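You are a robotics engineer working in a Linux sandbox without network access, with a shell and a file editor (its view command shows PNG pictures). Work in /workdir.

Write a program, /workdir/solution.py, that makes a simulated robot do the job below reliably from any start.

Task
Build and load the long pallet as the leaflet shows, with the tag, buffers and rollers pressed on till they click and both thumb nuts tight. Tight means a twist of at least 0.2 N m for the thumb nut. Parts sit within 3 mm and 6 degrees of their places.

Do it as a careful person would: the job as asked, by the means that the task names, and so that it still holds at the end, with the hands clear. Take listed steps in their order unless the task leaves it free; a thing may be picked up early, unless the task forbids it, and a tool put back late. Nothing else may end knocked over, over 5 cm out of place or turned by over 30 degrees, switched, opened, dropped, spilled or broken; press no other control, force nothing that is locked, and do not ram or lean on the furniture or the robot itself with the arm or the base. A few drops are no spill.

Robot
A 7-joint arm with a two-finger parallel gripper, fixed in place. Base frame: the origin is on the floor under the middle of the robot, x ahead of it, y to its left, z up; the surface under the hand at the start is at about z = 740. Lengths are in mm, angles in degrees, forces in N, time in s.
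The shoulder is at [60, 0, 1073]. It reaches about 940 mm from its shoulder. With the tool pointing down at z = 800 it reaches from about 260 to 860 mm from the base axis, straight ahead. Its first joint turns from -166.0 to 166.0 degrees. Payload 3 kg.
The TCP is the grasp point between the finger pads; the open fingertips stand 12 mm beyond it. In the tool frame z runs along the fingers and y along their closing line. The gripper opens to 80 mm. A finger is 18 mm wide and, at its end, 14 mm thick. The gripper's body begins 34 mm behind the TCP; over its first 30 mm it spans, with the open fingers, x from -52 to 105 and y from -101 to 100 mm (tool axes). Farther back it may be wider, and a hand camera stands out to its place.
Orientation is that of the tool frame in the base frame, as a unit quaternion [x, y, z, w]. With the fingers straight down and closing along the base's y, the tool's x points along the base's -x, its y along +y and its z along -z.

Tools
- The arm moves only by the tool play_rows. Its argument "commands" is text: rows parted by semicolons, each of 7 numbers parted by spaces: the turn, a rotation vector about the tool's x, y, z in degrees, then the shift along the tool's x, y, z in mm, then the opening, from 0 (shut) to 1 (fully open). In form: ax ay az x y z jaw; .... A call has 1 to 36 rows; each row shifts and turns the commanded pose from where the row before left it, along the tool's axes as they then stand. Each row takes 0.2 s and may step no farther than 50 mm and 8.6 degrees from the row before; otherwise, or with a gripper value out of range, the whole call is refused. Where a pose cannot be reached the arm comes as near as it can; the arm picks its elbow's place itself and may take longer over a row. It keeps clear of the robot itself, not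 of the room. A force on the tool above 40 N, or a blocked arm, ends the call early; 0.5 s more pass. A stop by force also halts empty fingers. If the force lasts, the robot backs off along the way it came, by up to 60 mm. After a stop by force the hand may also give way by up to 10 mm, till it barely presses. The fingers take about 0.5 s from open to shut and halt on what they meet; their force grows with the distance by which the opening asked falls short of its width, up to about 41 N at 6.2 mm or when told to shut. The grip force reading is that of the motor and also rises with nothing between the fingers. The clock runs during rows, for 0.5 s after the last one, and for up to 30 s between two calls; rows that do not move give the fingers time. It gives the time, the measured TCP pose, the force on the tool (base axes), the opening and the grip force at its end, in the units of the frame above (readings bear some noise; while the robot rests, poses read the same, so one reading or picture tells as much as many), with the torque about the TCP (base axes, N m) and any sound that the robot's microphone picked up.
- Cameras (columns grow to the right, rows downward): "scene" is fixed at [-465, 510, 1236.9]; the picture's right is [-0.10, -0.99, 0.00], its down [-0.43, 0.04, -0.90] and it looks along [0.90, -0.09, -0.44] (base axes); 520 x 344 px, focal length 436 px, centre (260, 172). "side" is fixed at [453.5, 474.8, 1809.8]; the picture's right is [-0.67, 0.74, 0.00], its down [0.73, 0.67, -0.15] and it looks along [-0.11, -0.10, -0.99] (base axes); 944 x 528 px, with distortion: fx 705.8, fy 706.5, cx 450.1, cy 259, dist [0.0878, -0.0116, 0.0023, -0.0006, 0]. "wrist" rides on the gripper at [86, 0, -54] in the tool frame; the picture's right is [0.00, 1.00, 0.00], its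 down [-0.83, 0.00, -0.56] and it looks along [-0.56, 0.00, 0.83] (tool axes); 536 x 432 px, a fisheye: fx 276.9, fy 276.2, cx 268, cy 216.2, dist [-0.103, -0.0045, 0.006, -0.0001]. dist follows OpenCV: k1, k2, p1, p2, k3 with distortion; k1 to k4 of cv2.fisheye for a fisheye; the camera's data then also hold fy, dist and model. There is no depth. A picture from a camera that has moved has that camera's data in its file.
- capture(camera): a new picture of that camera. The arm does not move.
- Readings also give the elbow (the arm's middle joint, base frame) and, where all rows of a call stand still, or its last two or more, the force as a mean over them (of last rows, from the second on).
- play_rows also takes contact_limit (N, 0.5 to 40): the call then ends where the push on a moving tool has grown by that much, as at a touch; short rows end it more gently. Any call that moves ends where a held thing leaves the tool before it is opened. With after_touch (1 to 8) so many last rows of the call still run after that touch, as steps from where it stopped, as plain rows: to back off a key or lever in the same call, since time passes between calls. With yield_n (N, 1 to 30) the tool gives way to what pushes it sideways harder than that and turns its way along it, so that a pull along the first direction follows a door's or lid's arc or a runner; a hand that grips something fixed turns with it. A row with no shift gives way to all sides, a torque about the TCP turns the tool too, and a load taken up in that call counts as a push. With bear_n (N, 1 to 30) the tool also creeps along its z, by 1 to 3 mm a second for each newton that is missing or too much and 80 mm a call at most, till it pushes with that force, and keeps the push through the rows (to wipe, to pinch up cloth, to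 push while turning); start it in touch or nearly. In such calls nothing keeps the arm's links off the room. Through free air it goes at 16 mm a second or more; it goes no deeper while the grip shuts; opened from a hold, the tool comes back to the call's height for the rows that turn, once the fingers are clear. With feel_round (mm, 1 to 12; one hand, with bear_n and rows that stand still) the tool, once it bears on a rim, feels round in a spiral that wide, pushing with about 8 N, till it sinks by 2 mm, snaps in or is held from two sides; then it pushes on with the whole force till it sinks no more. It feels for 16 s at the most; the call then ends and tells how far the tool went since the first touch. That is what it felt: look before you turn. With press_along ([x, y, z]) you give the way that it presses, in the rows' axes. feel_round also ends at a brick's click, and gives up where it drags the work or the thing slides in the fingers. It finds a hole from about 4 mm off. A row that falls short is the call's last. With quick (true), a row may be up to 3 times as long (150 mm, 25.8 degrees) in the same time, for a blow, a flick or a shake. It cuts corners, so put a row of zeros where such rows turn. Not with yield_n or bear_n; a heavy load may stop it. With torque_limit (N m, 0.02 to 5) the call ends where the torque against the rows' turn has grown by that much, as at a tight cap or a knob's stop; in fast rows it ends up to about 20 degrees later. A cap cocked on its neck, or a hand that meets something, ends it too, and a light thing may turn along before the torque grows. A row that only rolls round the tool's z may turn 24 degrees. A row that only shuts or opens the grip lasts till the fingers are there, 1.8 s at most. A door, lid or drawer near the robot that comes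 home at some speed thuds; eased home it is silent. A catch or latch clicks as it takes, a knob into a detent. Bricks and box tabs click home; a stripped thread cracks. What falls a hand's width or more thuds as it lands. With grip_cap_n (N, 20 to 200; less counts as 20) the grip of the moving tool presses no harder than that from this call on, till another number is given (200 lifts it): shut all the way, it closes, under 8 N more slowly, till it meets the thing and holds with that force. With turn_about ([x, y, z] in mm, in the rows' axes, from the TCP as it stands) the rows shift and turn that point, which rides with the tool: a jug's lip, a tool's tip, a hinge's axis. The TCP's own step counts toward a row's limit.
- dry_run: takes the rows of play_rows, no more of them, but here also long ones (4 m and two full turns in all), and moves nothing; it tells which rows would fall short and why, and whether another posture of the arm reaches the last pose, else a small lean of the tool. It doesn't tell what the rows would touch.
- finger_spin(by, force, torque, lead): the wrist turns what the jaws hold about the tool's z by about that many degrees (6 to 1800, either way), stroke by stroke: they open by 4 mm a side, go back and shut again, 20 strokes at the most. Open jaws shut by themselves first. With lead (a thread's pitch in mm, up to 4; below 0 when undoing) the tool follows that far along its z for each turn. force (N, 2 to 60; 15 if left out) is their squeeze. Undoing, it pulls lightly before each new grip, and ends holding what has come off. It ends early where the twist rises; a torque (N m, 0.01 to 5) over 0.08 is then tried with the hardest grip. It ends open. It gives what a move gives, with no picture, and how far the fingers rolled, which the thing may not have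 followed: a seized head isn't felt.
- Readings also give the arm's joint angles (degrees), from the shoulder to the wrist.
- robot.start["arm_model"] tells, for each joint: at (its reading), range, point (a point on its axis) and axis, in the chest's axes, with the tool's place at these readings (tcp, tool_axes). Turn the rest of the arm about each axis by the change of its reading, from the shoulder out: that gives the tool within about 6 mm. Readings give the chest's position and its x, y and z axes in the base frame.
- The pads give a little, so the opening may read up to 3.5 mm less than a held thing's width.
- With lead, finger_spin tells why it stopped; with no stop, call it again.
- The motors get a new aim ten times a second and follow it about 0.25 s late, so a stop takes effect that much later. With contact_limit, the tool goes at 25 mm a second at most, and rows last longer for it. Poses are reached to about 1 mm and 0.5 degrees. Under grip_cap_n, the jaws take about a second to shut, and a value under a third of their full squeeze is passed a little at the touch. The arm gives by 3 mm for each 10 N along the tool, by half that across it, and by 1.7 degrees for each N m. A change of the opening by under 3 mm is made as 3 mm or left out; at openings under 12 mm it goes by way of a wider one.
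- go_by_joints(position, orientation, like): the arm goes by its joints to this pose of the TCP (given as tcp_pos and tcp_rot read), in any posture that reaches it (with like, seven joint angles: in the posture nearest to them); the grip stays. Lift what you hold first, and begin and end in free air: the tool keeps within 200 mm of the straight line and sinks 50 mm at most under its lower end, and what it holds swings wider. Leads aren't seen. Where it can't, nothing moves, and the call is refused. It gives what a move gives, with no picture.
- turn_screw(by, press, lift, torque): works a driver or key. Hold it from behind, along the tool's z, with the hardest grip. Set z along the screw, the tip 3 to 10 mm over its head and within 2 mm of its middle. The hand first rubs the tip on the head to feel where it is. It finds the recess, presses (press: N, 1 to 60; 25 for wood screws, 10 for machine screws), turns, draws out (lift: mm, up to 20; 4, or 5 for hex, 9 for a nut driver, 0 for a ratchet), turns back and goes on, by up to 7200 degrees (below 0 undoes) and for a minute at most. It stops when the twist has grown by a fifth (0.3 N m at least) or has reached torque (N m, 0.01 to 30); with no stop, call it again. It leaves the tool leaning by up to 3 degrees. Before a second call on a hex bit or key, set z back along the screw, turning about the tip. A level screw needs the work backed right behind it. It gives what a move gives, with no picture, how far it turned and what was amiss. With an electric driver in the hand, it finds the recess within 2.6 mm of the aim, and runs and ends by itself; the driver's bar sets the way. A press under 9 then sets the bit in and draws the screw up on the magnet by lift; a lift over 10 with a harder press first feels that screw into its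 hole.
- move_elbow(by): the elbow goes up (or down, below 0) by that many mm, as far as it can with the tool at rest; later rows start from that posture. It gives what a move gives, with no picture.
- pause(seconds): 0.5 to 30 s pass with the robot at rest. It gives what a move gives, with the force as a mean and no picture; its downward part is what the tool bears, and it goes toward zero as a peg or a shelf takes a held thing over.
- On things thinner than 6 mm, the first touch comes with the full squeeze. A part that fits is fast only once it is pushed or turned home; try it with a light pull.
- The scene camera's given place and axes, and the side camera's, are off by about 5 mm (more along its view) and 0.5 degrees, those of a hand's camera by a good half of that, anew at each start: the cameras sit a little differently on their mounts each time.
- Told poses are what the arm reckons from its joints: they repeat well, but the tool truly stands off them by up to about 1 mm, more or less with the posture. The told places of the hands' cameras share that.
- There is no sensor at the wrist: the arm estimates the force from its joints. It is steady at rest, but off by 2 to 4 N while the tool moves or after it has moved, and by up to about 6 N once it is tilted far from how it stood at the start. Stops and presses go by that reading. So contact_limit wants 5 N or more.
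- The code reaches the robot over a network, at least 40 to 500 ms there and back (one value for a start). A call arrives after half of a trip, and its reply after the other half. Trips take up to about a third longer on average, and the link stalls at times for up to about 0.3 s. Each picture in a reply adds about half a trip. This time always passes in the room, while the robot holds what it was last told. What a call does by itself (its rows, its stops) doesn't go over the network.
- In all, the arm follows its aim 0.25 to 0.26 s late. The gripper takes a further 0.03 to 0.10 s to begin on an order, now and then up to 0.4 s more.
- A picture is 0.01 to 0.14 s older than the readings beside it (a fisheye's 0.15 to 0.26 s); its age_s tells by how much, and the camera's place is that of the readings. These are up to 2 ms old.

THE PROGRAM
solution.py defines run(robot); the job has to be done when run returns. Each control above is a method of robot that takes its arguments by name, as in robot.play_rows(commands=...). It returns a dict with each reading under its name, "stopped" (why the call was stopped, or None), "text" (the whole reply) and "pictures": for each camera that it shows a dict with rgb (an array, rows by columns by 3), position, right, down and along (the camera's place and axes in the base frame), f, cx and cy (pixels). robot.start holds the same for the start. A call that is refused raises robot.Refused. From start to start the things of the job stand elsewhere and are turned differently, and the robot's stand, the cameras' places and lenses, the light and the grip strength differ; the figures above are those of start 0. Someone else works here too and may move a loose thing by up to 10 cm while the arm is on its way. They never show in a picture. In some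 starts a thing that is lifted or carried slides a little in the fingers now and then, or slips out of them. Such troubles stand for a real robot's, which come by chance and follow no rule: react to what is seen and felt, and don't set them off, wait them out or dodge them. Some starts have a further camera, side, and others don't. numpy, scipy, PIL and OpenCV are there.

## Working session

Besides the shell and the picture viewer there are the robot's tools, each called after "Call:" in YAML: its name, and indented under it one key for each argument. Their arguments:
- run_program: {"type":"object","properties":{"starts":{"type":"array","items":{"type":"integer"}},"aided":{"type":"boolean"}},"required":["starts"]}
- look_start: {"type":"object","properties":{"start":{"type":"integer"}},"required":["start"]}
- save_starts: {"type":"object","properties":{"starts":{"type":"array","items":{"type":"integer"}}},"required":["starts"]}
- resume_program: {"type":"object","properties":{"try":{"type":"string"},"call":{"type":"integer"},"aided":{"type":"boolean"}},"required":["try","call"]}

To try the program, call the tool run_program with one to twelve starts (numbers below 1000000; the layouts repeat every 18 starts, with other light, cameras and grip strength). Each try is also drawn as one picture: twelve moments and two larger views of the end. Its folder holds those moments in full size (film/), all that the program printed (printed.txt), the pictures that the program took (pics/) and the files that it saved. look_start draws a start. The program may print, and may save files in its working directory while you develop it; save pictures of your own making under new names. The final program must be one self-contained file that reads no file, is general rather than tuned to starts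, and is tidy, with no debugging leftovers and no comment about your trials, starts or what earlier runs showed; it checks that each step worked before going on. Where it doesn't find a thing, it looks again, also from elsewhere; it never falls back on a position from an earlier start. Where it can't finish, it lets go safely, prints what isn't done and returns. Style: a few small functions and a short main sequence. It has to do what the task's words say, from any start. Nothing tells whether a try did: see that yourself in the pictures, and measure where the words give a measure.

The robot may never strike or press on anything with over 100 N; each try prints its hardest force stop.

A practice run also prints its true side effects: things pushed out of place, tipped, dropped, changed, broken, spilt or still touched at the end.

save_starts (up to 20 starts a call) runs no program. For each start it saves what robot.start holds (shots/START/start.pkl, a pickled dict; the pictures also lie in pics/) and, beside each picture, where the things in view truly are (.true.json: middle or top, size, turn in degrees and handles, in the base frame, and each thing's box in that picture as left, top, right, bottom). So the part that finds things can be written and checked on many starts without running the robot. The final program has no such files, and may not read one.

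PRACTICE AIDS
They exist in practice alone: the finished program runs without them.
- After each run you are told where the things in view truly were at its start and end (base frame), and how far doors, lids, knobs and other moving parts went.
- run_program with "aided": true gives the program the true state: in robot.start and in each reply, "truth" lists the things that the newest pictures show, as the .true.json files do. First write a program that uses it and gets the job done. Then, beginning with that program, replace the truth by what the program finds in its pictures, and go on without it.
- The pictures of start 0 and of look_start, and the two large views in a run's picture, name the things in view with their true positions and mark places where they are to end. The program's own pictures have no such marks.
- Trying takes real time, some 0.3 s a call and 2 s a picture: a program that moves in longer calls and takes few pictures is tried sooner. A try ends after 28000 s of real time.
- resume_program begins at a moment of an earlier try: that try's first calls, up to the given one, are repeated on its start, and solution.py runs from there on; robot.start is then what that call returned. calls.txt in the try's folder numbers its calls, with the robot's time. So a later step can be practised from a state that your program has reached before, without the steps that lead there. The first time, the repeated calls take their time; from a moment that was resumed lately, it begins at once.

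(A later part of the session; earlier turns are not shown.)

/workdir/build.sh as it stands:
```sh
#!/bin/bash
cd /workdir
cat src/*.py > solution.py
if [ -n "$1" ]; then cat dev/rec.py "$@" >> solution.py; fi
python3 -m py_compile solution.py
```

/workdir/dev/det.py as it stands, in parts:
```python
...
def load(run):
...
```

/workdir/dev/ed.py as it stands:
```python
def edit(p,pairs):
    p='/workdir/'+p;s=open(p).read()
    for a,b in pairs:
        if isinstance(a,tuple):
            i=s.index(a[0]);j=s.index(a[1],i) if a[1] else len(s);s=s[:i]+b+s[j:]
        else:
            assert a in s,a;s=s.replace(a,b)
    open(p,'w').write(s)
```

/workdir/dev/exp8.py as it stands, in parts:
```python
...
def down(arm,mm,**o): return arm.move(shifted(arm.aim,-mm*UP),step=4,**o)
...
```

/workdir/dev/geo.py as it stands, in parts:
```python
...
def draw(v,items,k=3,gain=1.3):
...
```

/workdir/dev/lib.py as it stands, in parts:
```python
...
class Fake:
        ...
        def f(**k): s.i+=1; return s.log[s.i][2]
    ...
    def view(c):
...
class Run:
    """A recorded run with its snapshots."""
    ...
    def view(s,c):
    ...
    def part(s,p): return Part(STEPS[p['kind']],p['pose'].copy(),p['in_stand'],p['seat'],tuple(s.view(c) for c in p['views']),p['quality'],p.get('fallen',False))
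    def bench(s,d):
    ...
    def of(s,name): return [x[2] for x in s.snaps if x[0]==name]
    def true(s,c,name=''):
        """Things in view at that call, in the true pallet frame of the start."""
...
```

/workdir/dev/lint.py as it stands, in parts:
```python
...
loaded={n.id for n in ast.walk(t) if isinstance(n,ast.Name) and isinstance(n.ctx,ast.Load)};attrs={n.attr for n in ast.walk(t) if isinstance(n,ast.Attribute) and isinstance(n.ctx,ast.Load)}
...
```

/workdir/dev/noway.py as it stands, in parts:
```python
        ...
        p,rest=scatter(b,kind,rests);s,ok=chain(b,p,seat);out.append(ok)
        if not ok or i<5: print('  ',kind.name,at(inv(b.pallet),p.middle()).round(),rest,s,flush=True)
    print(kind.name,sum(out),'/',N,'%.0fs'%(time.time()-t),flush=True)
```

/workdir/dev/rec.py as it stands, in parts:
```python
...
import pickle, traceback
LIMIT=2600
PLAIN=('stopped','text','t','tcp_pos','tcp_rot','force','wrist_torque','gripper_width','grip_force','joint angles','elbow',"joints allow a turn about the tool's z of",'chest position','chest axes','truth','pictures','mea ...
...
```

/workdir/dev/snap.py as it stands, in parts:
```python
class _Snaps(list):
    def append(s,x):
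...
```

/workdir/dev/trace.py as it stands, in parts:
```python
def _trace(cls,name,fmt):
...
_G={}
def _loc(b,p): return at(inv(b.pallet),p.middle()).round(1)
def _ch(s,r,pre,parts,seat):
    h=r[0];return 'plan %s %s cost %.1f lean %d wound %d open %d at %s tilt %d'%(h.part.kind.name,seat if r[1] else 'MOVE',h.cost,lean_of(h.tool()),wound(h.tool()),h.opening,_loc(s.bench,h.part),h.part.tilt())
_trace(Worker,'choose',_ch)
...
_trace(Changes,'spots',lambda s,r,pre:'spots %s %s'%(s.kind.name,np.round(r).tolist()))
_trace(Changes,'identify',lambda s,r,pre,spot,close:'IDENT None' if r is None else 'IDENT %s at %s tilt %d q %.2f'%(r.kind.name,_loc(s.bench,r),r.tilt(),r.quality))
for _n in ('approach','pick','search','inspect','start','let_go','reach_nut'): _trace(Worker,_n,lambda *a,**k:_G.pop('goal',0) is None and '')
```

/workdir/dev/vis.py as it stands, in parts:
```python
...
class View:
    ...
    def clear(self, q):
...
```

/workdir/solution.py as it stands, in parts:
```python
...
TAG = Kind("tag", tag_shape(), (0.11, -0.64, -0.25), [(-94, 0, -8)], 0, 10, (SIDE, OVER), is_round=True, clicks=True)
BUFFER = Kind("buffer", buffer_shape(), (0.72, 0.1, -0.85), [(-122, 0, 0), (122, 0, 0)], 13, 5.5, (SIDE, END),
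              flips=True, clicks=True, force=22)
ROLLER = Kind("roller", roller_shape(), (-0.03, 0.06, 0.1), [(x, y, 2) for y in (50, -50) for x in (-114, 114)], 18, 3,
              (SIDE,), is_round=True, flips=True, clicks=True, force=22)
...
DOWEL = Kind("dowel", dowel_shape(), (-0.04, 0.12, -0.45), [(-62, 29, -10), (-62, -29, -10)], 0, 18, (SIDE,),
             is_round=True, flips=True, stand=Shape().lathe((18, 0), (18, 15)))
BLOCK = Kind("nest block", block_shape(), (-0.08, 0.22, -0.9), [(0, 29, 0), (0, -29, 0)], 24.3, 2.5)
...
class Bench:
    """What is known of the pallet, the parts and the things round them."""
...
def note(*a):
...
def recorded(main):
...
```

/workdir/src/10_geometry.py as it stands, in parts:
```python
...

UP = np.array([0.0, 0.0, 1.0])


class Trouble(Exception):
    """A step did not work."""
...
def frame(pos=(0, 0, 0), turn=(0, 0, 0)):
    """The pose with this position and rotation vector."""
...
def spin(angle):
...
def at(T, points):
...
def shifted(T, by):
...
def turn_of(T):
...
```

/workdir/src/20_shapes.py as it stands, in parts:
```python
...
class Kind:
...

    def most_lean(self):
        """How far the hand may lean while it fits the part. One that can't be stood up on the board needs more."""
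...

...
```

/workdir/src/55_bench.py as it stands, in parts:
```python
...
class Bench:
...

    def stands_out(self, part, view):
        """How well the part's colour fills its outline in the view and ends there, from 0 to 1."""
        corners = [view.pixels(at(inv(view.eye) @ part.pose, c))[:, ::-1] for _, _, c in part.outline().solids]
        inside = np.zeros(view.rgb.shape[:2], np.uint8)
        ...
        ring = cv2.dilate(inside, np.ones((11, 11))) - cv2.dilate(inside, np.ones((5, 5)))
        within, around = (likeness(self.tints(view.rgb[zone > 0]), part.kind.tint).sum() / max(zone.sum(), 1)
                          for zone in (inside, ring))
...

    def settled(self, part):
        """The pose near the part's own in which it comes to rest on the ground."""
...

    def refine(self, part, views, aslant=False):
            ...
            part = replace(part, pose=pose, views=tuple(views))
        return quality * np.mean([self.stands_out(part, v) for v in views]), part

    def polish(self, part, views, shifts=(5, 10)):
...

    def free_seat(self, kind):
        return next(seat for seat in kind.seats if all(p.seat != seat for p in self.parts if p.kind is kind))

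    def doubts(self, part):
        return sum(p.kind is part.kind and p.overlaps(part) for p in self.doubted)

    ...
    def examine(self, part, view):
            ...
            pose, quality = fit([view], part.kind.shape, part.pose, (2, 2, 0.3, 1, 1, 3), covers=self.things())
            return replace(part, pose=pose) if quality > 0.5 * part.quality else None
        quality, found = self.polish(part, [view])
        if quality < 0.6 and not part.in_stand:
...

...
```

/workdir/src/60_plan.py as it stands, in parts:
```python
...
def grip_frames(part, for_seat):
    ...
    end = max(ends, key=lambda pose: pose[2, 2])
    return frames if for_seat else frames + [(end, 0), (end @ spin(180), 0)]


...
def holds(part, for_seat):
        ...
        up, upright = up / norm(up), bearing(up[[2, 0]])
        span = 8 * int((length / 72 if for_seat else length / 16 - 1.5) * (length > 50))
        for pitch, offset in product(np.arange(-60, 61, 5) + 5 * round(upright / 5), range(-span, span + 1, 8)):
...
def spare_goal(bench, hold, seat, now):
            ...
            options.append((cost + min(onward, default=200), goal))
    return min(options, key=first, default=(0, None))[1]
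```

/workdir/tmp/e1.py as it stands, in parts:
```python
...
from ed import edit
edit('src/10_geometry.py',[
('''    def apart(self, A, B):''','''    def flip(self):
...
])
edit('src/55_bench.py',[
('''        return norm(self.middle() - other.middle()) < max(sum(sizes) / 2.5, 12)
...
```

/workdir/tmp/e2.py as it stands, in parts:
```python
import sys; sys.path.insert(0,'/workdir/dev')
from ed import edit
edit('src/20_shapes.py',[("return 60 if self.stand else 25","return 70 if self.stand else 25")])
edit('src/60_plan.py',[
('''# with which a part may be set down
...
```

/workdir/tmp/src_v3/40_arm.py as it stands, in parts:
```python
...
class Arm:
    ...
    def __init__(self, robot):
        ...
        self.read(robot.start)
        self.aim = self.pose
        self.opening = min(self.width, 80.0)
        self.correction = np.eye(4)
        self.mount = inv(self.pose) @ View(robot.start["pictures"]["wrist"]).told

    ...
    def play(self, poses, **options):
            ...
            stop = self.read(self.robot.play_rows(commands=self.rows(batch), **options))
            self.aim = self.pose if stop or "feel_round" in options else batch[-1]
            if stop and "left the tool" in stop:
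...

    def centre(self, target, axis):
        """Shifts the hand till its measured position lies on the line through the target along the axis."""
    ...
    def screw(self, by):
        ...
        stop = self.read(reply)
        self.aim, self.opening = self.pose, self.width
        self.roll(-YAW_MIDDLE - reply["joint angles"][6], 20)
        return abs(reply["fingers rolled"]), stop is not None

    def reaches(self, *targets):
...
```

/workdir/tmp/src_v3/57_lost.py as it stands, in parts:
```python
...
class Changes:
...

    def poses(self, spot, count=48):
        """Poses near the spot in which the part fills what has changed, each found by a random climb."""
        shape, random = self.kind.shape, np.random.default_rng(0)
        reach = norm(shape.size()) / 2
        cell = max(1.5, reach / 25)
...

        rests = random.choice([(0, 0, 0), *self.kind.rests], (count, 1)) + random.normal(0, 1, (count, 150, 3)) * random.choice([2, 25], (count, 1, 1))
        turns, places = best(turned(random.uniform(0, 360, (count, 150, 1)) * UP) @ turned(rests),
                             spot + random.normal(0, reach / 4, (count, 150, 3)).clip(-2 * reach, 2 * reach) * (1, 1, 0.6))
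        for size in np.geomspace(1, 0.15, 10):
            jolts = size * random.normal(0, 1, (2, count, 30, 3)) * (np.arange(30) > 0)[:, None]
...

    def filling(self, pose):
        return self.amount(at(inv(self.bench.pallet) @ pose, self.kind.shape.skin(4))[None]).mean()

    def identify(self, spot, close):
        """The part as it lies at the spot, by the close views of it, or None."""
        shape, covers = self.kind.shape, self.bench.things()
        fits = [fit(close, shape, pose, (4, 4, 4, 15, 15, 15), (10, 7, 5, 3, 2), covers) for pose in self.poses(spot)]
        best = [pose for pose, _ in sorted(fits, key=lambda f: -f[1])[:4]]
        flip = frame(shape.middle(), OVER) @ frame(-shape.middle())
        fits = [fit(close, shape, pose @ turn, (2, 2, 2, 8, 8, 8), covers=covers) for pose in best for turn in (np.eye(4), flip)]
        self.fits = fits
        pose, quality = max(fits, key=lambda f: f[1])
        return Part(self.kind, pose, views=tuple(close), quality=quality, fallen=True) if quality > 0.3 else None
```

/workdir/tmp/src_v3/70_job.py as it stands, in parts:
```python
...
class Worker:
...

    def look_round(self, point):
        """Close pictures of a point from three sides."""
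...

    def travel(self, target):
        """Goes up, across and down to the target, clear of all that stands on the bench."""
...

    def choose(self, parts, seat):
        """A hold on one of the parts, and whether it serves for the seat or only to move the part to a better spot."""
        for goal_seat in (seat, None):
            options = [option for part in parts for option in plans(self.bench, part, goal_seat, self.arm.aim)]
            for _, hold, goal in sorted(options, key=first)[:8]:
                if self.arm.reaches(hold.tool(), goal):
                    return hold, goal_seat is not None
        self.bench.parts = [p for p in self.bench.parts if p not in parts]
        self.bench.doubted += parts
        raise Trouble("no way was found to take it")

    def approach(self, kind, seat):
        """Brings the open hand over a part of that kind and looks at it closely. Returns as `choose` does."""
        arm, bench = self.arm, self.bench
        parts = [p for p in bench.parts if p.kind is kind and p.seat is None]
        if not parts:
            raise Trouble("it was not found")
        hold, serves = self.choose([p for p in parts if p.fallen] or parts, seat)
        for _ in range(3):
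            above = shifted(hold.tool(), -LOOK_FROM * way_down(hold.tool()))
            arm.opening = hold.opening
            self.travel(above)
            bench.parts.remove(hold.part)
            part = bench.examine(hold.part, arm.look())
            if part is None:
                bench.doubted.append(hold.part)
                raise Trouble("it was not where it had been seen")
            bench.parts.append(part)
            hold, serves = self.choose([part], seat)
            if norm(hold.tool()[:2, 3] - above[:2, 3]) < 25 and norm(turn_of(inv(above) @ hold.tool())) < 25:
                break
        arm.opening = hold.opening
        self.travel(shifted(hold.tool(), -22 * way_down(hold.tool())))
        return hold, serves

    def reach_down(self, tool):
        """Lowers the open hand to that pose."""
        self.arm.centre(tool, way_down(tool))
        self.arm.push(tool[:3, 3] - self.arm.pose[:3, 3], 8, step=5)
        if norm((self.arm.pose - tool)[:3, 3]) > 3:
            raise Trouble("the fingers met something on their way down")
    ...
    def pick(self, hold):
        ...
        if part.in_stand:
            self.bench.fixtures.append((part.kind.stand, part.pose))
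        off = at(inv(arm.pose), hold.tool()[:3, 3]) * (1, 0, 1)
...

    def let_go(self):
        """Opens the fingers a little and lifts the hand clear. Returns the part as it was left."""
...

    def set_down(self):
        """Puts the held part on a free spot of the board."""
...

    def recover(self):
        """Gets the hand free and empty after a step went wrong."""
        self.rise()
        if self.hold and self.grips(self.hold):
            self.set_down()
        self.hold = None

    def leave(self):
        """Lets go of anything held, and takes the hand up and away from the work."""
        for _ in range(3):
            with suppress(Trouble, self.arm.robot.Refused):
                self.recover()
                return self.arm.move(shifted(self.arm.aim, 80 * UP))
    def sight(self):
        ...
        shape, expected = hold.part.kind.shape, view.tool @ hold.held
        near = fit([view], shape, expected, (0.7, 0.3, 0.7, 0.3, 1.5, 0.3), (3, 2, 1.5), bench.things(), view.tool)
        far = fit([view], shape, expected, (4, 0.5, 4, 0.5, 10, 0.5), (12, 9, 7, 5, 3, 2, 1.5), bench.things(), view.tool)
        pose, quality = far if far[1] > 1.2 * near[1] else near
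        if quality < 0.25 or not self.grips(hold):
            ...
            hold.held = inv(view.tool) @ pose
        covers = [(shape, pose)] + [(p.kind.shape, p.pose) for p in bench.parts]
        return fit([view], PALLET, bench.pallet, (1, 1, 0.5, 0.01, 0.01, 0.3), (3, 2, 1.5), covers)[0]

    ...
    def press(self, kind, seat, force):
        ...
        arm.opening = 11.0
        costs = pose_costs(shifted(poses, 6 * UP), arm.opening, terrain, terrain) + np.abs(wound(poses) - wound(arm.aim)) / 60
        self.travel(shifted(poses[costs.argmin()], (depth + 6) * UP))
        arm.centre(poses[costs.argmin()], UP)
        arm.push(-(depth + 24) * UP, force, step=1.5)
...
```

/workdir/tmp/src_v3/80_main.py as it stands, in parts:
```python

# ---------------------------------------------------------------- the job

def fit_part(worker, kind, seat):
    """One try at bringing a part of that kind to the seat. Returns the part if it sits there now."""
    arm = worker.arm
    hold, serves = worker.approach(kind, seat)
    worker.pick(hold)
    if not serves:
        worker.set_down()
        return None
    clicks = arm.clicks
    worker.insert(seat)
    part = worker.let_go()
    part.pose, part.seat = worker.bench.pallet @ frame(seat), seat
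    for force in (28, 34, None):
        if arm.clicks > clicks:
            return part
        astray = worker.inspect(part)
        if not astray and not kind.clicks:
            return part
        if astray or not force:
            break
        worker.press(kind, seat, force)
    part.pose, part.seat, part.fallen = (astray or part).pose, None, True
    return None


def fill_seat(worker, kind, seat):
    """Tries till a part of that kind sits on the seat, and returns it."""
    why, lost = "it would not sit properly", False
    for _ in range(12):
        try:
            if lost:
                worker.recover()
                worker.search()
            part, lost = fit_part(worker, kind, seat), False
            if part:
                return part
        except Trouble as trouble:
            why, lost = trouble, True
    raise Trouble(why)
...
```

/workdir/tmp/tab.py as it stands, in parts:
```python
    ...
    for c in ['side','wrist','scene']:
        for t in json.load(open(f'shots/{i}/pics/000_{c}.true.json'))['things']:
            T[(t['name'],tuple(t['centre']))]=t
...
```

```bash
cd /workdir; export OMP_NUM_THREADS=1 OPENBLAS_NUM_THREADS=1; sed -i 's/if not ok or i<5/if not ok or i<3/' dev/noway.py; (timeout 570 python3 dev/noway.py 12 0 1 2 3 > tmp/n1.txt 2>&1 &  timeout 570 python3 dev/noway.py 10 4 6 7 5 > tmp/n2.txt 2>&1; wait); cat tmp/n1.txt tmp/n2.txt
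```

```text
   tag [ 4. 90. -7.] (0, 0, 0) S3
   tag [-64. -21.  10.] (0, 0, 0) S0
   tag [-31.   5.  10.] (0, 0, 0) S0
   tag [-149.   25.   -7.] (90, 0, 0) NOWAY
tag 11 / 12 110s
   buffer [ 4. 48.  9.] (0, 180, 0) M90(63,l29/45)M0(21,l35/45)S1
   buffer [109.  33.   9.] (0, 180, 0) M90(69,l19/45)M0(24,l35/35)S1
   buffer [ -77. -109.   -8.] (0, 180, 0) M90(62,l29/45)M0(21,l35/45)S1
   buffer [-27. -88.  -8.] (0, 0, 0) NOWAY
buffer 11 / 12 76s
   roller [-46. -16.   7.] (0, 180, 0) M90(62,l34/45)M0(22,l30/45)S0
   roller [-64.  11.  11.] (0, 90, 0) M0(27,l19/50)S0
   roller [ 2. 55.  7.] (0, 0, 0) S0
   roller [-99.  80.  -6.] (0, 90, 0) NOWAY
roller 11 / 12 117s
   flag [-44. -10.   2.] (90, 0, 0) S31
   flag [79. 16.  2.] (90, 0, 0) S28
   flag [157.   3. -15.] (90, 0, 0) M90(5,l0/0)S26
   flag [-116.   90.  -15.] (90, 0, 0) NOWAY
   flag [  4. -80. -15.] (90, 0, 0) NOWAY
   flag [-48. -90. -15.] (90, 0, 0) NOWAY
flag 9 / 12 9s
   dowel [  4.  90. -13.] (0, 90, 0) M89(7,l5/0)M89(1,l0/0)S24
   dowel [-64. -21.   4.] (0, 90, 0) M89(1,l0/0)S24
   dowel [-31.   5.   4.] (0, 90, 0) M89(1,l0/0)S24
   dowel [-115.   94.  -13.] (0, 90, 0) NOWAY
   dowel [-149.   25.  -13.] (90, 0, 0) NOWAY
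dowel 8 / 10 49s
   thumb nut [ -77. -109.   -9.] (0, 180, 0) M89(62,l49/29)M0(19,l54/29)S1
   thumb nut [-119.   -9.   31.] (0, 90, 0) M0(22,l42/29)S1
   thumb nut [  30. -105.   -9.] (0, 180, 0) M90(63,l45/35)M0(24,l30/35)S1
thumb nut 10 / 10 123s
   blue strip [170. -55.  -9.] (0, 0, 0) S2
   blue strip [  89. -104.   -9.] (0, 180, 0) M90(63,l34/50)M0(16,l50/40)S2
   blue strip [-163.   64.   -2.] (90, 0, 0) M89(42,l0/0)M89(41,l0/0)M89(41,l0/0)M89(41,l0/0)M89(41,l0/0)LOOP
   blue strip [-162.  -96.   -2.] (90, 0, 0) M89(41,l0/0)M89(41,l0/0)M89(41,l0/0)M89(41,l0/0)M89(41,l0/0)LOOP
   blue strip [-157.  -91.   -2.] (90, 0, 0) M89(41,l0/0)M89(41,l0/0)M89(41,l0/0)M89(41,l0/0)M89(41,l0/0)LOOP
blue strip 7 / 10 345s
```

```bash
cd /workdir; cat > tmp/e3.py <<'E'
import sys; sys.path.insert(0,'/workdir/dev')
from ed import edit
edit('src/60_plan.py',[
('''    return frames if for_seat else frames + [(end, 0), (end @ spin(180), 0)]''',
 '''    return frames if for_seat or kind.is_long() else frames + [(end, 0), (end @ spin(180), 0)]'''),
("* (length > 50))","* kind.is_long())"),
('''    return min(options, key=first, default=(0, None))[1]
''','''    return min(options, key=first, default=(0, None))[1]


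def drags(bench, part, now):
    """Ways to draw the part aside under the shut fingers, as (cost, the tool's pose on the part, shift)."""
    around, points = bench.terrain(without=part), at(part.pose, part.kind.shape.skin(3))
    top = points[points[:, 2] > points[:, 2].max() - 1].mean(0) + FINGERTIP * UP
    for way in np.c_[disc(2, n=12), np.zeros(12)]:
        steps = np.outer(range(0, 37, 6), way)
        poses = np.array([hand_pose(top + ahead * way, yaw, lean)
                          for ahead, yaw, lean in product((-4, 0, 5), range(0, 360, 30), (0, 15))])
        costs = np.max([pose_costs(shifted(poses, step), 0, around, around) for step in steps], axis=0)
        moved = replace(part, pose=shifted(part.pose, steps[-1]))
        onward = min(map(first, ranked_holds(bench, moved, None, now)), default=100 + 10 * way @ part.pose[:3, 2])
        blocked = around.room(around.near, map(frame, steps[1:]), points).min() < -2
        yield costs.min() + onward + 60 * blocked, poses[costs.argmin()], steps[-1]
'''),
])
edit('src/20_shapes.py',[('''    def most_lean(self):''','''    def is_long(self):
        return self.shape.size()[0] > 50

    def most_lean(self):''')])
edit('src/57_lost.py',[
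(('''        rests = random.choice([(0, 0, 0), *self.kind.rests]''','''        turns, places = best(turned(random.uniform'''),'''        rests = random.choice([(0, 0, 0), (0, 0, 0), SIDE, END, OVER], (count, 1))
        rests = rests + random.normal(0, 1, (count, 150, 3)) * random.choice([2, 25], (count, 1, 1))
        offsets = random.normal(0, reach / 4, (count, 150, 3)) * (1, 1, 0.6)
'''),
(('''        turns, places = best(turned(random.uniform''','''        for size in'''),'''        turns, places = best(turned(random.uniform(0, 360, (count, 150, 1)) * UP) @ turned(rests), spot + offsets)
'''),
(('    def filling',None),'''    def identify(self, spot, close):
        """The part as it lies at the spot by the close views of it. Its quality tells how well they bear that out."""
        shape, covers = self.kind.shape, self.bench.things()
        fits = [fit(close, shape, pose, (4, 4, 4, 15, 15, 15), (10, 7, 5, 3, 2), covers) for pose in self.poses(spot)]
        fits = [fit(close, shape, pose @ turn, (2, 2, 2, 8, 8, 8), covers=covers)
                for pose, _ in sorted(fits, key=second)[-5:] for turn in (np.eye(4), shape.flip())]
        parts = [Part(self.kind, pose, views=tuple(close), quality=quality, fallen=True) for pose, quality in fits]
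        return max(parts, key=self.trust).oriented(close, UP)

    def trust(self, part):
        """How far the part is borne out by its edges, by its colour and by what else is known."""
        if any(map(part.within, self.bench.parts)):
            return 0.0
        colour = np.mean([self.bench.colouring(part, view)[0] for view in part.views])
        return part.quality * min(1, 0.5 + 2 * colour) * 0.8 ** self.bench.doubts(part)
'''),
])
edit('src/55_bench.py',[
('''    def stands_out(self, part, view):
        """How well the part's colour fills its outline in the view and ends there, from 0 to 1."""
''','''    def colouring(self, part, view):
        """How far the view has the part's colour within its outline, and how far just round it."""
'''),
(('''        within, around = (likeness(self.tints''','''    def settled'''),'''        return [likeness(self.tints(view.rgb[zone > 0]), part.kind.tint).sum() / max(zone.sum(), 1)
                for zone in (inside, ring)]

'''),
('''        return quality * np.mean([self.stands_out(part, v) for v in views]), part
''','''        within, around = np.transpose([self.colouring(part, view) for view in views])
        return quality * np.mean(np.minimum(1, 1.6 * within) * (1 - 0.8 * around)), part
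'''),
])
E
python3 tmp/e3.py; cat > tmp/q2.py <<'E'
import sys; sys.path.insert(0,'/workdir/dev')
from lib import *
for run in sys.argv[1:]:
  r=Run(run);seen=set()
  for d in r.of('identify')[:int(os.environ.get('N',40))]:
    kind=STEPS[d['kind']];key=(kind.name,*np.round(d['spot']/12))
    if key in seen: continue
    seen.add(key);b=r.bench(d);b.first_views=[r.view(c) for c in d['first']];b.first_parts=[r.part(p) for p in d['first_parts']]
    t=time.time();C=Changes(b,[r.view(c) for c in d['views']],kind);close=[r.view(c) for c in d['close']];p=C.identify(d['spot'],close)
    T=r.true(d['close'][-1],kind.name.split()[-1]);e,tt=min([(norm(p.middle()-t['centre']),t['tilt']) for t in T],default=(999,0))
    print(d['close'][0],kind.name,'err %.0f tilt %d/%d q %.2f trust %.2f col %s pat %.2f %.2f  %.0fs'%(e,p.tilt(),tt,p.quality,C.trust(p),np.round([b.colouring(p,v)[0] for v in close],2),sum(map(p.patterned,close)),sum(map(p.turned_over().patterned,close)),time.time()-t),flush=True)
E
export OMP_NUM_THREADS=1 OPENBLAS_NUM_THREADS=1; (N=20 timeout 570 python3 tmp/q2.py 018_start57 > tmp/n1.txt 2>&1 &  N=12 timeout 570 python3 tmp/q2.py 018_start66 018_start71 > tmp/n2.txt 2>&1; wait); cat tmp/n1.txt tmp/n2.txt
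```

```text
70 tag err 3 tilt 53/43 q 0.44 trust 0.44 col [0.78 0.79 0.9 ] pat 0.11 0.00  6s
229 buffer err 0 tilt 0/0 q 0.80 trust 0.80 col [0.88 0.85 0.93] pat 0.35 0.00  7s
294 buffer err 0 tilt 0/180 q 0.75 trust 0.75 col [0.87 0.59 0.92] pat 0.35 0.00  7s
555 roller err 48 tilt 88/0 q 0.29 trust 0.16 col [0.05 0.   0.  ] pat 0.00 0.03  5s
822 roller err 1 tilt 0/0 q 0.76 trust 0.76 col [0.78 0.74 0.83] pat 0.60 0.00  5s
939 roller err 1 tilt 0/0 q 0.64 trust 0.64 col [0.77 0.74 0.84] pat 0.62 0.00  5s
1108 flag err 89 tilt 89/0 q 0.41 trust 0.21 col [0.01 0.   0.01] pat 0.02 0.00  6s
74 tag err 1 tilt 1/0 q 0.58 trust 0.58 col [0.79 0.7  0.86] pat 0.15 0.00  6s
140 buffer err 1 tilt 89/90 q 0.68 trust 0.68 col [0.95 0.76 0.87] pat 0.00 0.00  7s
294 roller err 2 tilt 0/0 q 0.69 trust 0.69 col [0.71 0.73 0.85] pat 0.53 0.00  5s
360 flag err 203 tilt 114/0 q 0.25 trust 0.13 col [0.01 0.01 0.  ] pat 0.00 -0.03  5s
366 flag err 1 tilt 0/0 q 0.56 trust 0.56 col [0.78 0.83 0.83] pat 0.25 0.00  6s
492 nest block err 17 tilt 169/0 q 0.29 trust 0.29 col [0.81 0.85 0.82] pat 0.00 0.14  8s
659 blue strip err 2 tilt 0/0 q 0.69 trust 0.69 col [0.78 0.61 0.81] pat 0.36 0.00  11s
665 blue strip err 36 tilt 73/0 q 0.29 trust 0.29 col [0.38 0.73 0.57] pat 0.10 0.00  10s
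71 tag err 2 tilt 2/0 q 0.63 trust 0.63 col [0.75 0.6  0.81] pat 0.12 0.00  6s
254 flag err 2 tilt 119/119 q 0.48 trust 0.48 col [0.77 0.85 0.88] pat 0.00 -0.01  6s
335 dowel err 79 tilt 85/0 q 0.13 trust 0.08 col [0.06 0.07 0.05] pat -0.01 -0.00  4s
341 dowel err 3 tilt 0/0 q 0.46 trust 0.46 col [0.84 0.77 0.89] pat -0.03 0.00  5s
453 nest block err 43 tilt 91/1 q 0.14 trust 0.14 col [0.74 0.8  0.83] pat 0.03 0.02  8s
```

```bash
cd /workdir; cat > tmp/e4.py <<'E'
import sys; sys.path.insert(0,'/workdir/dev')
from ed import edit
edit('src/57_lost.py',[
("def poses(self, spot, count=48):","def poses(self, spot, count=72):"),
("        shape, random = self.kind.shape, np.random.default_rng(0)\n","        shape = self.kind.shape\n"),
("random.choice([(0, 0, 0), (0, 0, 0), SIDE, END, OVER], (count, 1))","random.choice([(0, 0, 0)] * 3 + [SIDE, END, OVER], (count, 1))"),
(('''        shape, covers = self.kind.shape, self.bench.things()
        fits =''','''        parts = [Part('''),'''        shape, covers = self.kind.shape, self.bench.things()
        middle, size, poses, fits = frame(shape.middle()), shape.size(), self.poses(spot), []
        for _ in range(4):
            fits += [fit(close, shape, pose, (4, 4, 4, 15, 15, 15), (10, 7, 5, 3, 2), covers) for pose in poses]
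            fits = sorted(fits, key=second)[-5:]
            poses = [pose @ middle @ frame(random.normal(0, 1 + size / 12), random.normal(0, 300 / size.max(), 3))
                     @ inv(middle) @ turn for pose, _ in fits for turn in [np.eye(4), shape.flip()] * 2]
        fits = [fit(close, shape, pose @ turn, (2, 2, 2, 8, 8, 8), covers=covers)
                for pose, _ in fits for turn in (np.eye(4), shape.flip())]
'''),
("min(1, 0.5 + 2 * colour)","min(1, 2.5 * colour)"),
])
edit('src/10_geometry.py',[('''UP = np.array([0.0, 0.0, 1.0])
''','''UP = np.array([0.0, 0.0, 1.0])
random = np.random.default_rng(0)
''')])
E
python3 tmp/e4.py; export OMP_NUM_THREADS=1 OPENBLAS_NUM_THREADS=1; (N=20 timeout 570 python3 tmp/q2.py 018_start57 018_start71 > tmp/n1.txt 2>&1 &  N=12 timeout 570 python3 tmp/q2.py 018_start66  > tmp/n2.txt 2>&1; wait); cat tmp/n1.txt tmp/n2.txt | sed 's/col.*pat/pat/'
```

```text
70 tag err 1 tilt 44/43 q 0.65 trust 0.65 pat 0.12 0.00  10s
229 buffer err 0 tilt 0/0 q 0.80 trust 0.80 pat 0.35 0.00  12s
294 buffer err 0 tilt 0/180 q 0.75 trust 0.75 pat 0.35 0.00  12s
555 roller err 43 tilt 80/0 q 0.31 trust 0.04 pat 0.01 0.00  9s
822 roller err 1 tilt 0/0 q 0.76 trust 0.76 pat 0.60 0.00  9s
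939 roller err 1 tilt 0/0 q 0.64 trust 0.64 pat 0.62 0.00  9s
1108 flag err 85 tilt 89/0 q 0.45 trust 0.04 pat 0.00 -0.00  10s
71 tag err 2 tilt 3/0 q 0.63 trust 0.63 pat 0.12 0.00  10s
254 flag err 2 tilt 119/119 q 0.48 trust 0.48 pat 0.00 -0.01  10s
335 dowel err 91 tilt 47/0 q 0.23 trust 0.05 pat -0.05 0.00  8s
341 dowel err 3 tilt 0/0 q 0.46 trust 0.46 pat -0.02 0.00  9s
453 nest block err 2 tilt 0/1 q 0.51 trust 0.51 pat 0.12 0.00  16s
74 tag err 1 tilt 1/0 q 0.58 trust 0.58 pat 0.14 0.00  10s
140 buffer err 1 tilt 89/90 q 0.68 trust 0.68 pat 0.00 0.00  11s
294 roller err 2 tilt 0/0 q 0.69 trust 0.69 pat 0.53 0.00  9s
360 flag err 202 tilt 79/0 q 0.28 trust 0.00 pat -0.01 0.00  10s
366 flag err 1 tilt 0/0 q 0.57 trust 0.57 pat 0.25 0.00  10s
492 nest block err 1 tilt 0/0 q 0.52 trust 0.52 pat 0.15 0.00  15s
659 blue strip err 2 tilt 0/0 q 0.69 trust 0.69 pat 0.36 0.00  17s
665 blue strip err 17 tilt 46/0 q 0.49 trust 0.49 pat 0.07 0.00  16s
```

```bash
cd /workdir; cat > tmp/e5.py <<'E'
import sys; sys.path.insert(0,'/workdir/dev')
from ed import edit
edit('src/55_bench.py',[
(('''    def free_seat''','''    def doubts'''),'''    def seated(self, seat):
        return next((p for p in self.parts if p.seat == seat), None)

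    def free_seat(self, kind):
        return min(kind.seats, key=lambda seat: self.seated(seat) is not None)

'''),
('''            return replace(part, pose=pose) if quality > 0.5 * part.quality else None
''','''            return replace(part, pose=pose).oriented([view], pose[:3, 2]) if quality > 0.5 * part.quality else None
'''),
])
edit('src/40_arm.py',[
('''    def centre(self''','''    def draw(self, by, force):
        """Shifts the hand while it bears down with that force."""
        poses = between(self.aim, shifted(self.aim, by), 3)
        self.play([self.aim] * 3 + poses, bear_n=force, press_along=list(-self.aim[2, :3]))

    def centre(self'''),
('''or "feel_round" in options else''','''or "bear_n" in options else'''),
('''        self.aim, self.opening = self.pose, self.width
        self.roll(''','''        self.aim = self.pose
        self.opening = self.width + 10 * (by < 0)
        self.grip(self.opening) if by < 0 else None
        self.roll('''),
])
edit('src/40_arm.py',[('''        self.aim = self.pose
        self.opening = self.width + 10 * (by < 0)
        self.grip(self.opening) if by < 0 else None
''','''        self.aim, self.opening = self.pose, self.width
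        if by < 0:
            self.grip(self.width + 10)
''')])
edit('src/70_job.py',[
(('''    def look_round''','''    def travel'''),'''    def look_close(self, point, side=0):
        """A close picture of a point, with the hand turned by that much from the middle of its range."""
        yaw = bearing(point - SHOULDER) + YAW_MIDDLE + side
        return self.look_from(nearest_in_reach(hand_pose(point + at(spin(yaw), (15, 0, 55)), yaw)))

    def track_down(self, changes):
        """Looks closely at the places that have changed, and notes the part if it shows at one of them."""
        found = []
        for spot in changes.spots():
            close = [self.look_close(at(self.bench.pallet, spot), side) for side in (110, 0, -110)]
            found.append(changes.identify(spot, close))
            if changes.trust(found[-1]) > 0.55:
                break
        self.bench.parts += [part for part in sorted(found, key=changes.trust)[-1:] if changes.trust(part) > 0.35]

    def search(self):
        """Looks for what has changed since the start and, if parts are still lacking then, looks from other places."""
        bench = self.bench
        views = [self.look_from(view.tool) for view in bench.first_views]
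        bench.relocate(views[len(SURVEY):])
        bench.review(views[:len(SURVEY)])
        for kind in filter(bench.lacks, STEPS):
            self.track_down(Changes(bench, views, kind))
        if any(map(bench.lacks, STEPS)):
            self.searches += 1
            shift, yaw = ((0, 0), (-70, 20), (70, -20))[self.searches % 3]
            bench.take_stock([self.look_from(over(bench.pallet, (x + shift, y, z), yaw)) for x, y, z in SURVEY])

'''),
(('''    def choose''','''    def reach_down'''),'''    def choose(self, parts, seat):
        """A hold on one of the parts, or None, and whether it serves for the seat or only for moving the part."""
        for goal_seat in (seat, None):
            options = [option for part in parts for option in plans(self.bench, part, goal_seat, self.arm.aim)]
            for _, hold, goal in sorted(options, key=first)[:8]:
                if self.arm.reaches(hold.tool(), goal):
                    return hold, goal_seat is not None
        return None, False

    def confirm(self, part, view):
        """Puts the part as the close view shows it in the place of what was known of it."""
        self.bench.parts.remove(part)
        found = self.bench.examine(part, view)
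        if found is None:
            self.bench.doubted.append(part)
            raise Trouble("it was not where it had been seen")
        self.bench.parts.append(found)
        return found

    def drag(self, part):
        """Draws a part aside under the fingertips, or tips it over, to where it can be gripped."""
        cost, tool, shift = min(drags(self.bench, part, self.arm.aim), key=lambda way: way[0] + 10 * random.random())
        part.fallen = True
        if cost < np.inf:
            self.arm.opening = 0.0
            self.travel(shifted(tool, 10 * UP))
            if self.arm.push(-16 * UP, 6, step=1.5):
                self.arm.draw(shift, 6)

    def approach(self, kind, seat):
        """Brings the open hand over a part of that kind and looks at it closely. Returns as `choose` does."""
        arm, parts = self.arm, [p for p in self.bench.parts if p.kind is kind and p.seat is None]
        if not parts:
            raise Trouble("it was not found")
        parts = [p for p in parts if p.fallen] or parts
        hold, serves = self.choose(parts, seat)
        for _ in range(3):
            if hold:
                arm.opening = hold.opening
                self.travel(shifted(hold.tool(), -LOOK_FROM * way_down(hold.tool())))
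            part = self.confirm(hold.part, arm.look()) if hold else self.confirm(parts[0], self.look_close(parts[0].middle()))
            hold, serves = self.choose([part], seat)
            if not hold:
                self.drag(part)
                raise Trouble("there was no room to grip it")
            if norm((hold.tool() - arm.aim)[:2, 3]) < 25 and norm(turn_of(inv(arm.aim) @ hold.tool())) < 25:
                break
        arm.opening = hold.opening
        self.travel(shifted(hold.tool(), -22 * way_down(hold.tool())))
        return hold, serves

'''),
("self.bench.fixtures.append((part.kind.stand, part.pose))","self.bench.stands.append((part.kind.stand, part.pose))"),
(('''    def let_go''','''    def set_down'''),'''    def let_go(self, seat=None):
        """Opens the fingers a little and lifts the hand clear. Returns the part as it was left."""
        arm, hold, self.hold = self.arm, self.hold, None
        part = replace(hold.part, pose=self.bench.pallet @ frame(seat) if seat else arm.pose @ hold.held, seat=seat)
        self.bench.parts.append(part)
        arm.aim = arm.pose
        arm.grip(arm.width + hold.sense * (1 + RELEASE))
        self.rise()
        return part

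'''),
(('''    def recover''','''    def leave'''),'''    def recover(self):
        """Gets the hand free and empty after a step went wrong."""
        with suppress(Trouble):
            self.rise()
            if self.hold and self.grips(self.hold):
                self.set_down()
        if self.hold and self.grips(self.hold):
            self.arm.push(-150 * UP, 6)
            self.let_go()
        self.hold = None

'''),
('''        near = fit([view], shape, expected, (0.7, 0.3, 0.7, 0.3, 1.5, 0.3), (3, 2, 1.5), bench.things(), view.tool)
        far = fit([view], shape, expected, (4, 0.5, 4, 0.5, 10, 0.5), (12, 9, 7, 5, 3, 2, 1.5), bench.things(), view.tool)
''','''        near, far = (fit([view], shape, expected, spread, reaches, bench.things(), view.tool) for spread, reaches in
                     (((0.7, 0.3, 0.7, 0.3, 1.5, 0.3), (3, 2, 1.5)), ((4, 0.5, 4, 0.5, 10, 0.5), (12, 9, 7, 5, 3, 2, 1.5))))
'''),
('''        costs = pose_costs(shifted(poses, 6 * UP), arm.opening, terrain, terrain) + np.abs(wound(poses) - wound(arm.aim)) / 60
''','''        costs = pose_costs(shifted(poses, 6 * UP), arm.opening, terrain, terrain)
        costs += np.abs(wound(poses) - wound(arm.aim)) / 60
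'''),
])
s=open('/workdir/src/70_job.py').read()
s=s.replace('''            if hold:
                arm.opening = hold.opening
                self.travel(shifted(hold.tool(), -LOOK_FROM * way_down(hold.tool())))
            part = self.confirm(hold.part, arm.look()) if hold else self.confirm(parts[0], self.look_close(parts[0].middle()))
''','''            if hold:
                arm.opening = hold.opening
                self.travel(shifted(hold.tool(), -LOOK_FROM * way_down(hold.tool())))
                part = self.confirm(hold.part, arm.look())
            else:
                part = self.confirm(parts[0], self.look_close(parts[0].middle()))
''').replace('''        near, far = (fit([view], shape, expected, spread, reaches, bench.things(), view.tool) for spread, reaches in
                     (((0.7, 0.3, 0.7, 0.3, 1.5, 0.3), (3, 2, 1.5)), ((4, 0.5, 4, 0.5, 10, 0.5), (12, 9, 7, 5, 3, 2, 1.5))))
''','''        covers = bench.things()
        near = fit([view], shape, expected, (0.7, 0.3, 0.7, 0.3, 1.5, 0.3), (3, 2, 1.5), covers, view.tool)
        far = fit([view], shape, expected, (4, 0.5, 4, 0.5, 10, 0.5), (12, 9, 7, 5, 3, 2, 1.5), covers, view.tool)
''').replace('''        covers = [(shape, pose)] + [(p.kind.shape, p.pose) for p in bench.parts]
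        return fit([view], PALLET, bench.pallet, (1, 1, 0.5, 0.01, 0.01, 0.3), (3, 2, 1.5), covers)[0]''','''        covers = [(shape, pose), *covers[1:]]
        return fit([view], PALLET, bench.pallet, (1, 1, 0.5, 0.01, 0.01, 0.3), (3, 2, 1.5), covers)[0]''')
open('/workdir/src/70_job.py','w').write(s)
open('/workdir/src/80_main.py','w').write('''

# ---------------------------------------------------------------- the job

def fit_part(worker, kind, seat):
    """One try at bringing a part of that kind to the seat. Returns the part if it sits there now."""
    arm = worker.arm
    hold, serves = worker.approach(kind, seat)
    worker.pick(hold)
    if not serves:
        worker.set_down()
        return None
    clicks = arm.clicks
    worker.insert(seat)
    part = worker.let_go(seat)
    for force in (28, 34, None):
        if arm.clicks > clicks:
            return part
        astray = worker.inspect(part)
        if not astray and not kind.clicks:
            return part
        if astray or not force:
            break
        worker.press(kind, seat, force)
    # A part that sits well and yet doesn't click is upside down.
    part.pose, part.seat, part.fallen = (astray or part.turned_over()).pose, None, True
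    return None


def tighten(worker, nut):
    """Runs the nut some turns down its stud. Tells whether it has been proved tight."""
    stud, height = nut.seat[:2], at(inv(worker.bench.pallet), nut.pose[:3, 3])[2]
    worker.reach_nut(stud, max(height, NEST_FLOOR + 2))
    rolled, resisted = worker.arm.screw(1440)
    if worker.arm.width < NUT.shape.size()[0]:
        worker.bench.parts.remove(nut)
        raise Trouble("it was not on its stud")
    height -= rolled / 360 * THREAD_PITCH
    tight = (resisted or height <= NEST_FLOOR) and worker.wring()
    worker.rise()
    nut.pose = worker.bench.pallet @ frame((*stud, NEST_FLOOR if tight else max(height, NEST_FLOOR)))
    if tight and worker.inspect(nut):
        nut.pose, tight = worker.bench.pallet @ frame((*stud, max(height, NEST_FLOOR))), False
        worker.reach_nut(stud, max(height, NEST_FLOOR + 2))
        worker.arm.screw(-360)
    return tight


def fill_seat(worker, kind, seat):
    """Tries till a part of that kind sits on the seat as it should, and takes stock after each trouble."""
    why, lost = "it would not sit properly", False
    for _ in range(20):
        try:
            if lost:
                worker.recover()
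                worker.search()
            part, lost = worker.bench.seated(seat) or fit_part(worker, kind, seat), False
            if part and (kind is not NUT or tighten(worker, part)):
                return
        except (Trouble, worker.arm.robot.Refused) as trouble:
            why, lost = trouble, True
    raise Trouble(why)


def knocked_off(worker):
    """Looks once more at the parts that nothing holds down. Returns the steps that have to be done again."""
    parts = [p for p in worker.bench.parts if p.kind in (FLAG, BLUE, ORANGE) and worker.inspect(p)]
    for part in parts:
        worker.bench.parts.remove(part)
    return [(part.kind, part.seat) for part in parts]


def run(robot):
    worker = Worker(robot)
    to_do = [(kind, seat) for kind in STEPS for seat in kind.seats]
    try:
        worker.start()
        for _ in range(3):
            while to_do:
                fill_seat(worker, *to_do[0])
                to_do.pop(0)
            to_do = knocked_off(worker)
            if not to_do:
                break
    except (Trouble, robot.Refused) as why:
        print(f"Stopped: {why}.")
    finally:
        worker.leave()
    print(f"Not done: {', '.join(kind.name for kind, _ in to_do)}." if to_do else "The pallet is built and loaded.")
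''')
E
python3 tmp/e5.py; ./build.sh; python3 dev/lint.py
```

```text
undefined set()
unused {'run'}
attrs? set()
long []
```

```bash
cd /workdir; python3 - <<'E'
import sys; sys.path.insert(0,'dev')
from ed import edit
edit('dev/trace.py',[
("    h=r[0];return 'plan","    h=r[0]\n    if h is None: return 'NOWAY %s at %s'%(parts[0].kind.name,_loc(s.bench,parts[0]))\n    return 'plan"),
("'IDENT None' if r is None else 'IDENT %s at %s tilt %d q %.2f'%(r.kind.name,_loc(s.bench,r),r.tilt(),r.quality))","'IDENT %s at %s tilt %d trust %.2f'%(r.kind.name,_loc(s.bench,r),r.tilt(),s.trust(r)))"),
("for _n in (","""_trace(Arm,'draw',lambda s,r,pre,by,force:'DRAG by %s'%by.round())
def _rl(s,r,pre,v):
    p=_G.setdefault('pallet0',s.pallet)
    return '' if p is s.pallet else 'PALLET at %s %s'%((inv(p)@s.pallet)[:3,3],turn_of(inv(p)@s.pallet))
_trace(Bench,'relocate',_rl)
_tstock=Bench.take_stock
def _ts(s,v): _G.setdefault('pallet0',s.pallet);return _tstock(s,v)
Bench.take_stock=_ts
_fs=fill_seat
def fill_seat(worker,kind,seat):
    _fs(worker,kind,seat);note('DONE',kind.name)
for _n in ("""),
])
import json
L={}
for i in range(18):
    T=[t for c in ('side','wrist','scene') for t in json.load(open(f'shots/{i}/pics/000_{c}.true.json'))['things'] if 'tag' in t['name']] if True else 0
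    L[i]=T[0]['centre'][:2]
open('dev/layout.py','w').write('''
_TAGS=%r
def layout_of(robot):
    t=[t for t in robot.start['truth'] if 'tag' in t['name']][0]['centre']
    return min(_TAGS,key=lambda i:norm(np.subtract(_TAGS[i],t[:2])))
'''%L)
import itertools,math
print(min(math.dist(a,b) for a,b in itertools.combinations(L.values(),2)))
E
cat > dev/tdrag.py <<'E'

def _truth(w,kind,near):
    log=w.arm.robot
    r=log.pause(seconds=.5);T=[t for t in r['truth'] if kind.name.split()[-1] in t['name']]
    t=min(T,key=lambda t:norm(near-t['centre']),default=None)
    return t and (t['centre'],t['tilt'],t['yaw'])
def _drag(w,kind):
    p=min([p for p in w.bench.parts if p.kind is kind],key=lambda p:norm(p.middle()-SHOULDER))
    p=w.confirm(p,w.look_close(p.middle()));a=_truth(w,kind,p.middle())
    w.drag(p);w.rise();w.look_close(p.middle());b=_truth(w,kind,p.middle());note('DRAGGED',kind.name,a,b)
    p.pose=shifted(p.pose,(np.array(b[0])-a[0]));return p
def _lay(w,kind):
    hold,_=w.approach(kind,kind.seats[0]);w.pick(hold);w.travel(shifted(w.arm.aim,30*UP))
    yaw=bearing(w.bench.pallet[:3,3]-SHOULDER)+YAW_MIDDLE
    P=hand_pose(at(w.bench.pallet,(random.uniform(-20,20),0,45)),yaw,40);w.travel(P);w.arm.grip(50);w.hold=None;w.rise();w.search()
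_main=run
def _test(robot):
    L=layout_of(robot)
    if L not in (1,2,3): return _main(robot)
    w=Worker(robot);w.start()
    def attempt(f,*a):
        try: f(w,*a)
        except Trouble as e: note('GAVE UP',e);w.recover()
    if L==1:
        for kind in (TAG,BUFFER,ROLLER,NUT,BLUE,BLOCK): attempt(_drag,kind)
    for kind in {1:(),2:(FLAG,DOWEL),3:(DOWEL,FLAG)}[L]:
        attempt(_lay,kind)
        if L==3: 
            attempt(lambda w:(lambda p:note('DRAGGED?',_truth(w,kind,p.middle()),w.drag(p),w.rise(),w.look_close(p.middle()) and 0,_truth(w,kind,p.middle())))([p for p in w.bench.parts if p.kind is kind and p.fallen][0]));w.search()
        attempt(fill_seat,kind,kind.seats[0])
    w.leave()
run=recorded(_test)
E
./build.sh dev/snap.py dev/trace.py dev/layout.py dev/tdrag.py; sed -i 's/^LIMIT=2600/LIMIT=1700/' solution.py
```

```text
0.0
```

```bash
cd /workdir; python3 - <<'E'
import json,itertools,numpy as np
L={}
for i in range(18):
    T={tuple(t['centre'][:2]) for c in ('side','wrist','scene') for t in json.load(open(f'shots/{i}/pics/000_{c}.true.json'))['things'] if any(k in t['name'] for k in ('block','nut','strip','buffer'))}
    L[i]=sorted((int(a),int(b)) for a,b in T)
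open('dev/layout.py','w').write('''
_LAY=%r
def layout_of(robot):
    P=np.array([t['centre'][:2] for t in robot.start['truth'] if any(k in t['name'] for k in ('block','nut','strip','buffer'))])
    return min(_LAY,key=lambda i:norm(P[:,None]-np.array(_LAY[i]),axis=2).min(1).sum())
'''%L)
print(min(np.linalg.norm(np.array(a)[:,None]-np.array(b),axis=2).min(1).sum() for a,b in itertools.combinations(L.values(),2)),[len(v) for v in L.values()])
E
./build.sh dev/snap.py dev/trace.py dev/layout.py dev/tdrag.py; sed -i 's/^LIMIT=2600/LIMIT=1700/' solution.py; python3 -c "
import runpy;runpy.run_path('solution.py')"
```

```text
323.8996812836157 [8, 8, 8, 8, 8, 8, 8, 8, 8, 8, 8, 8, 8, 8, 8, 8, 8, 8]
```

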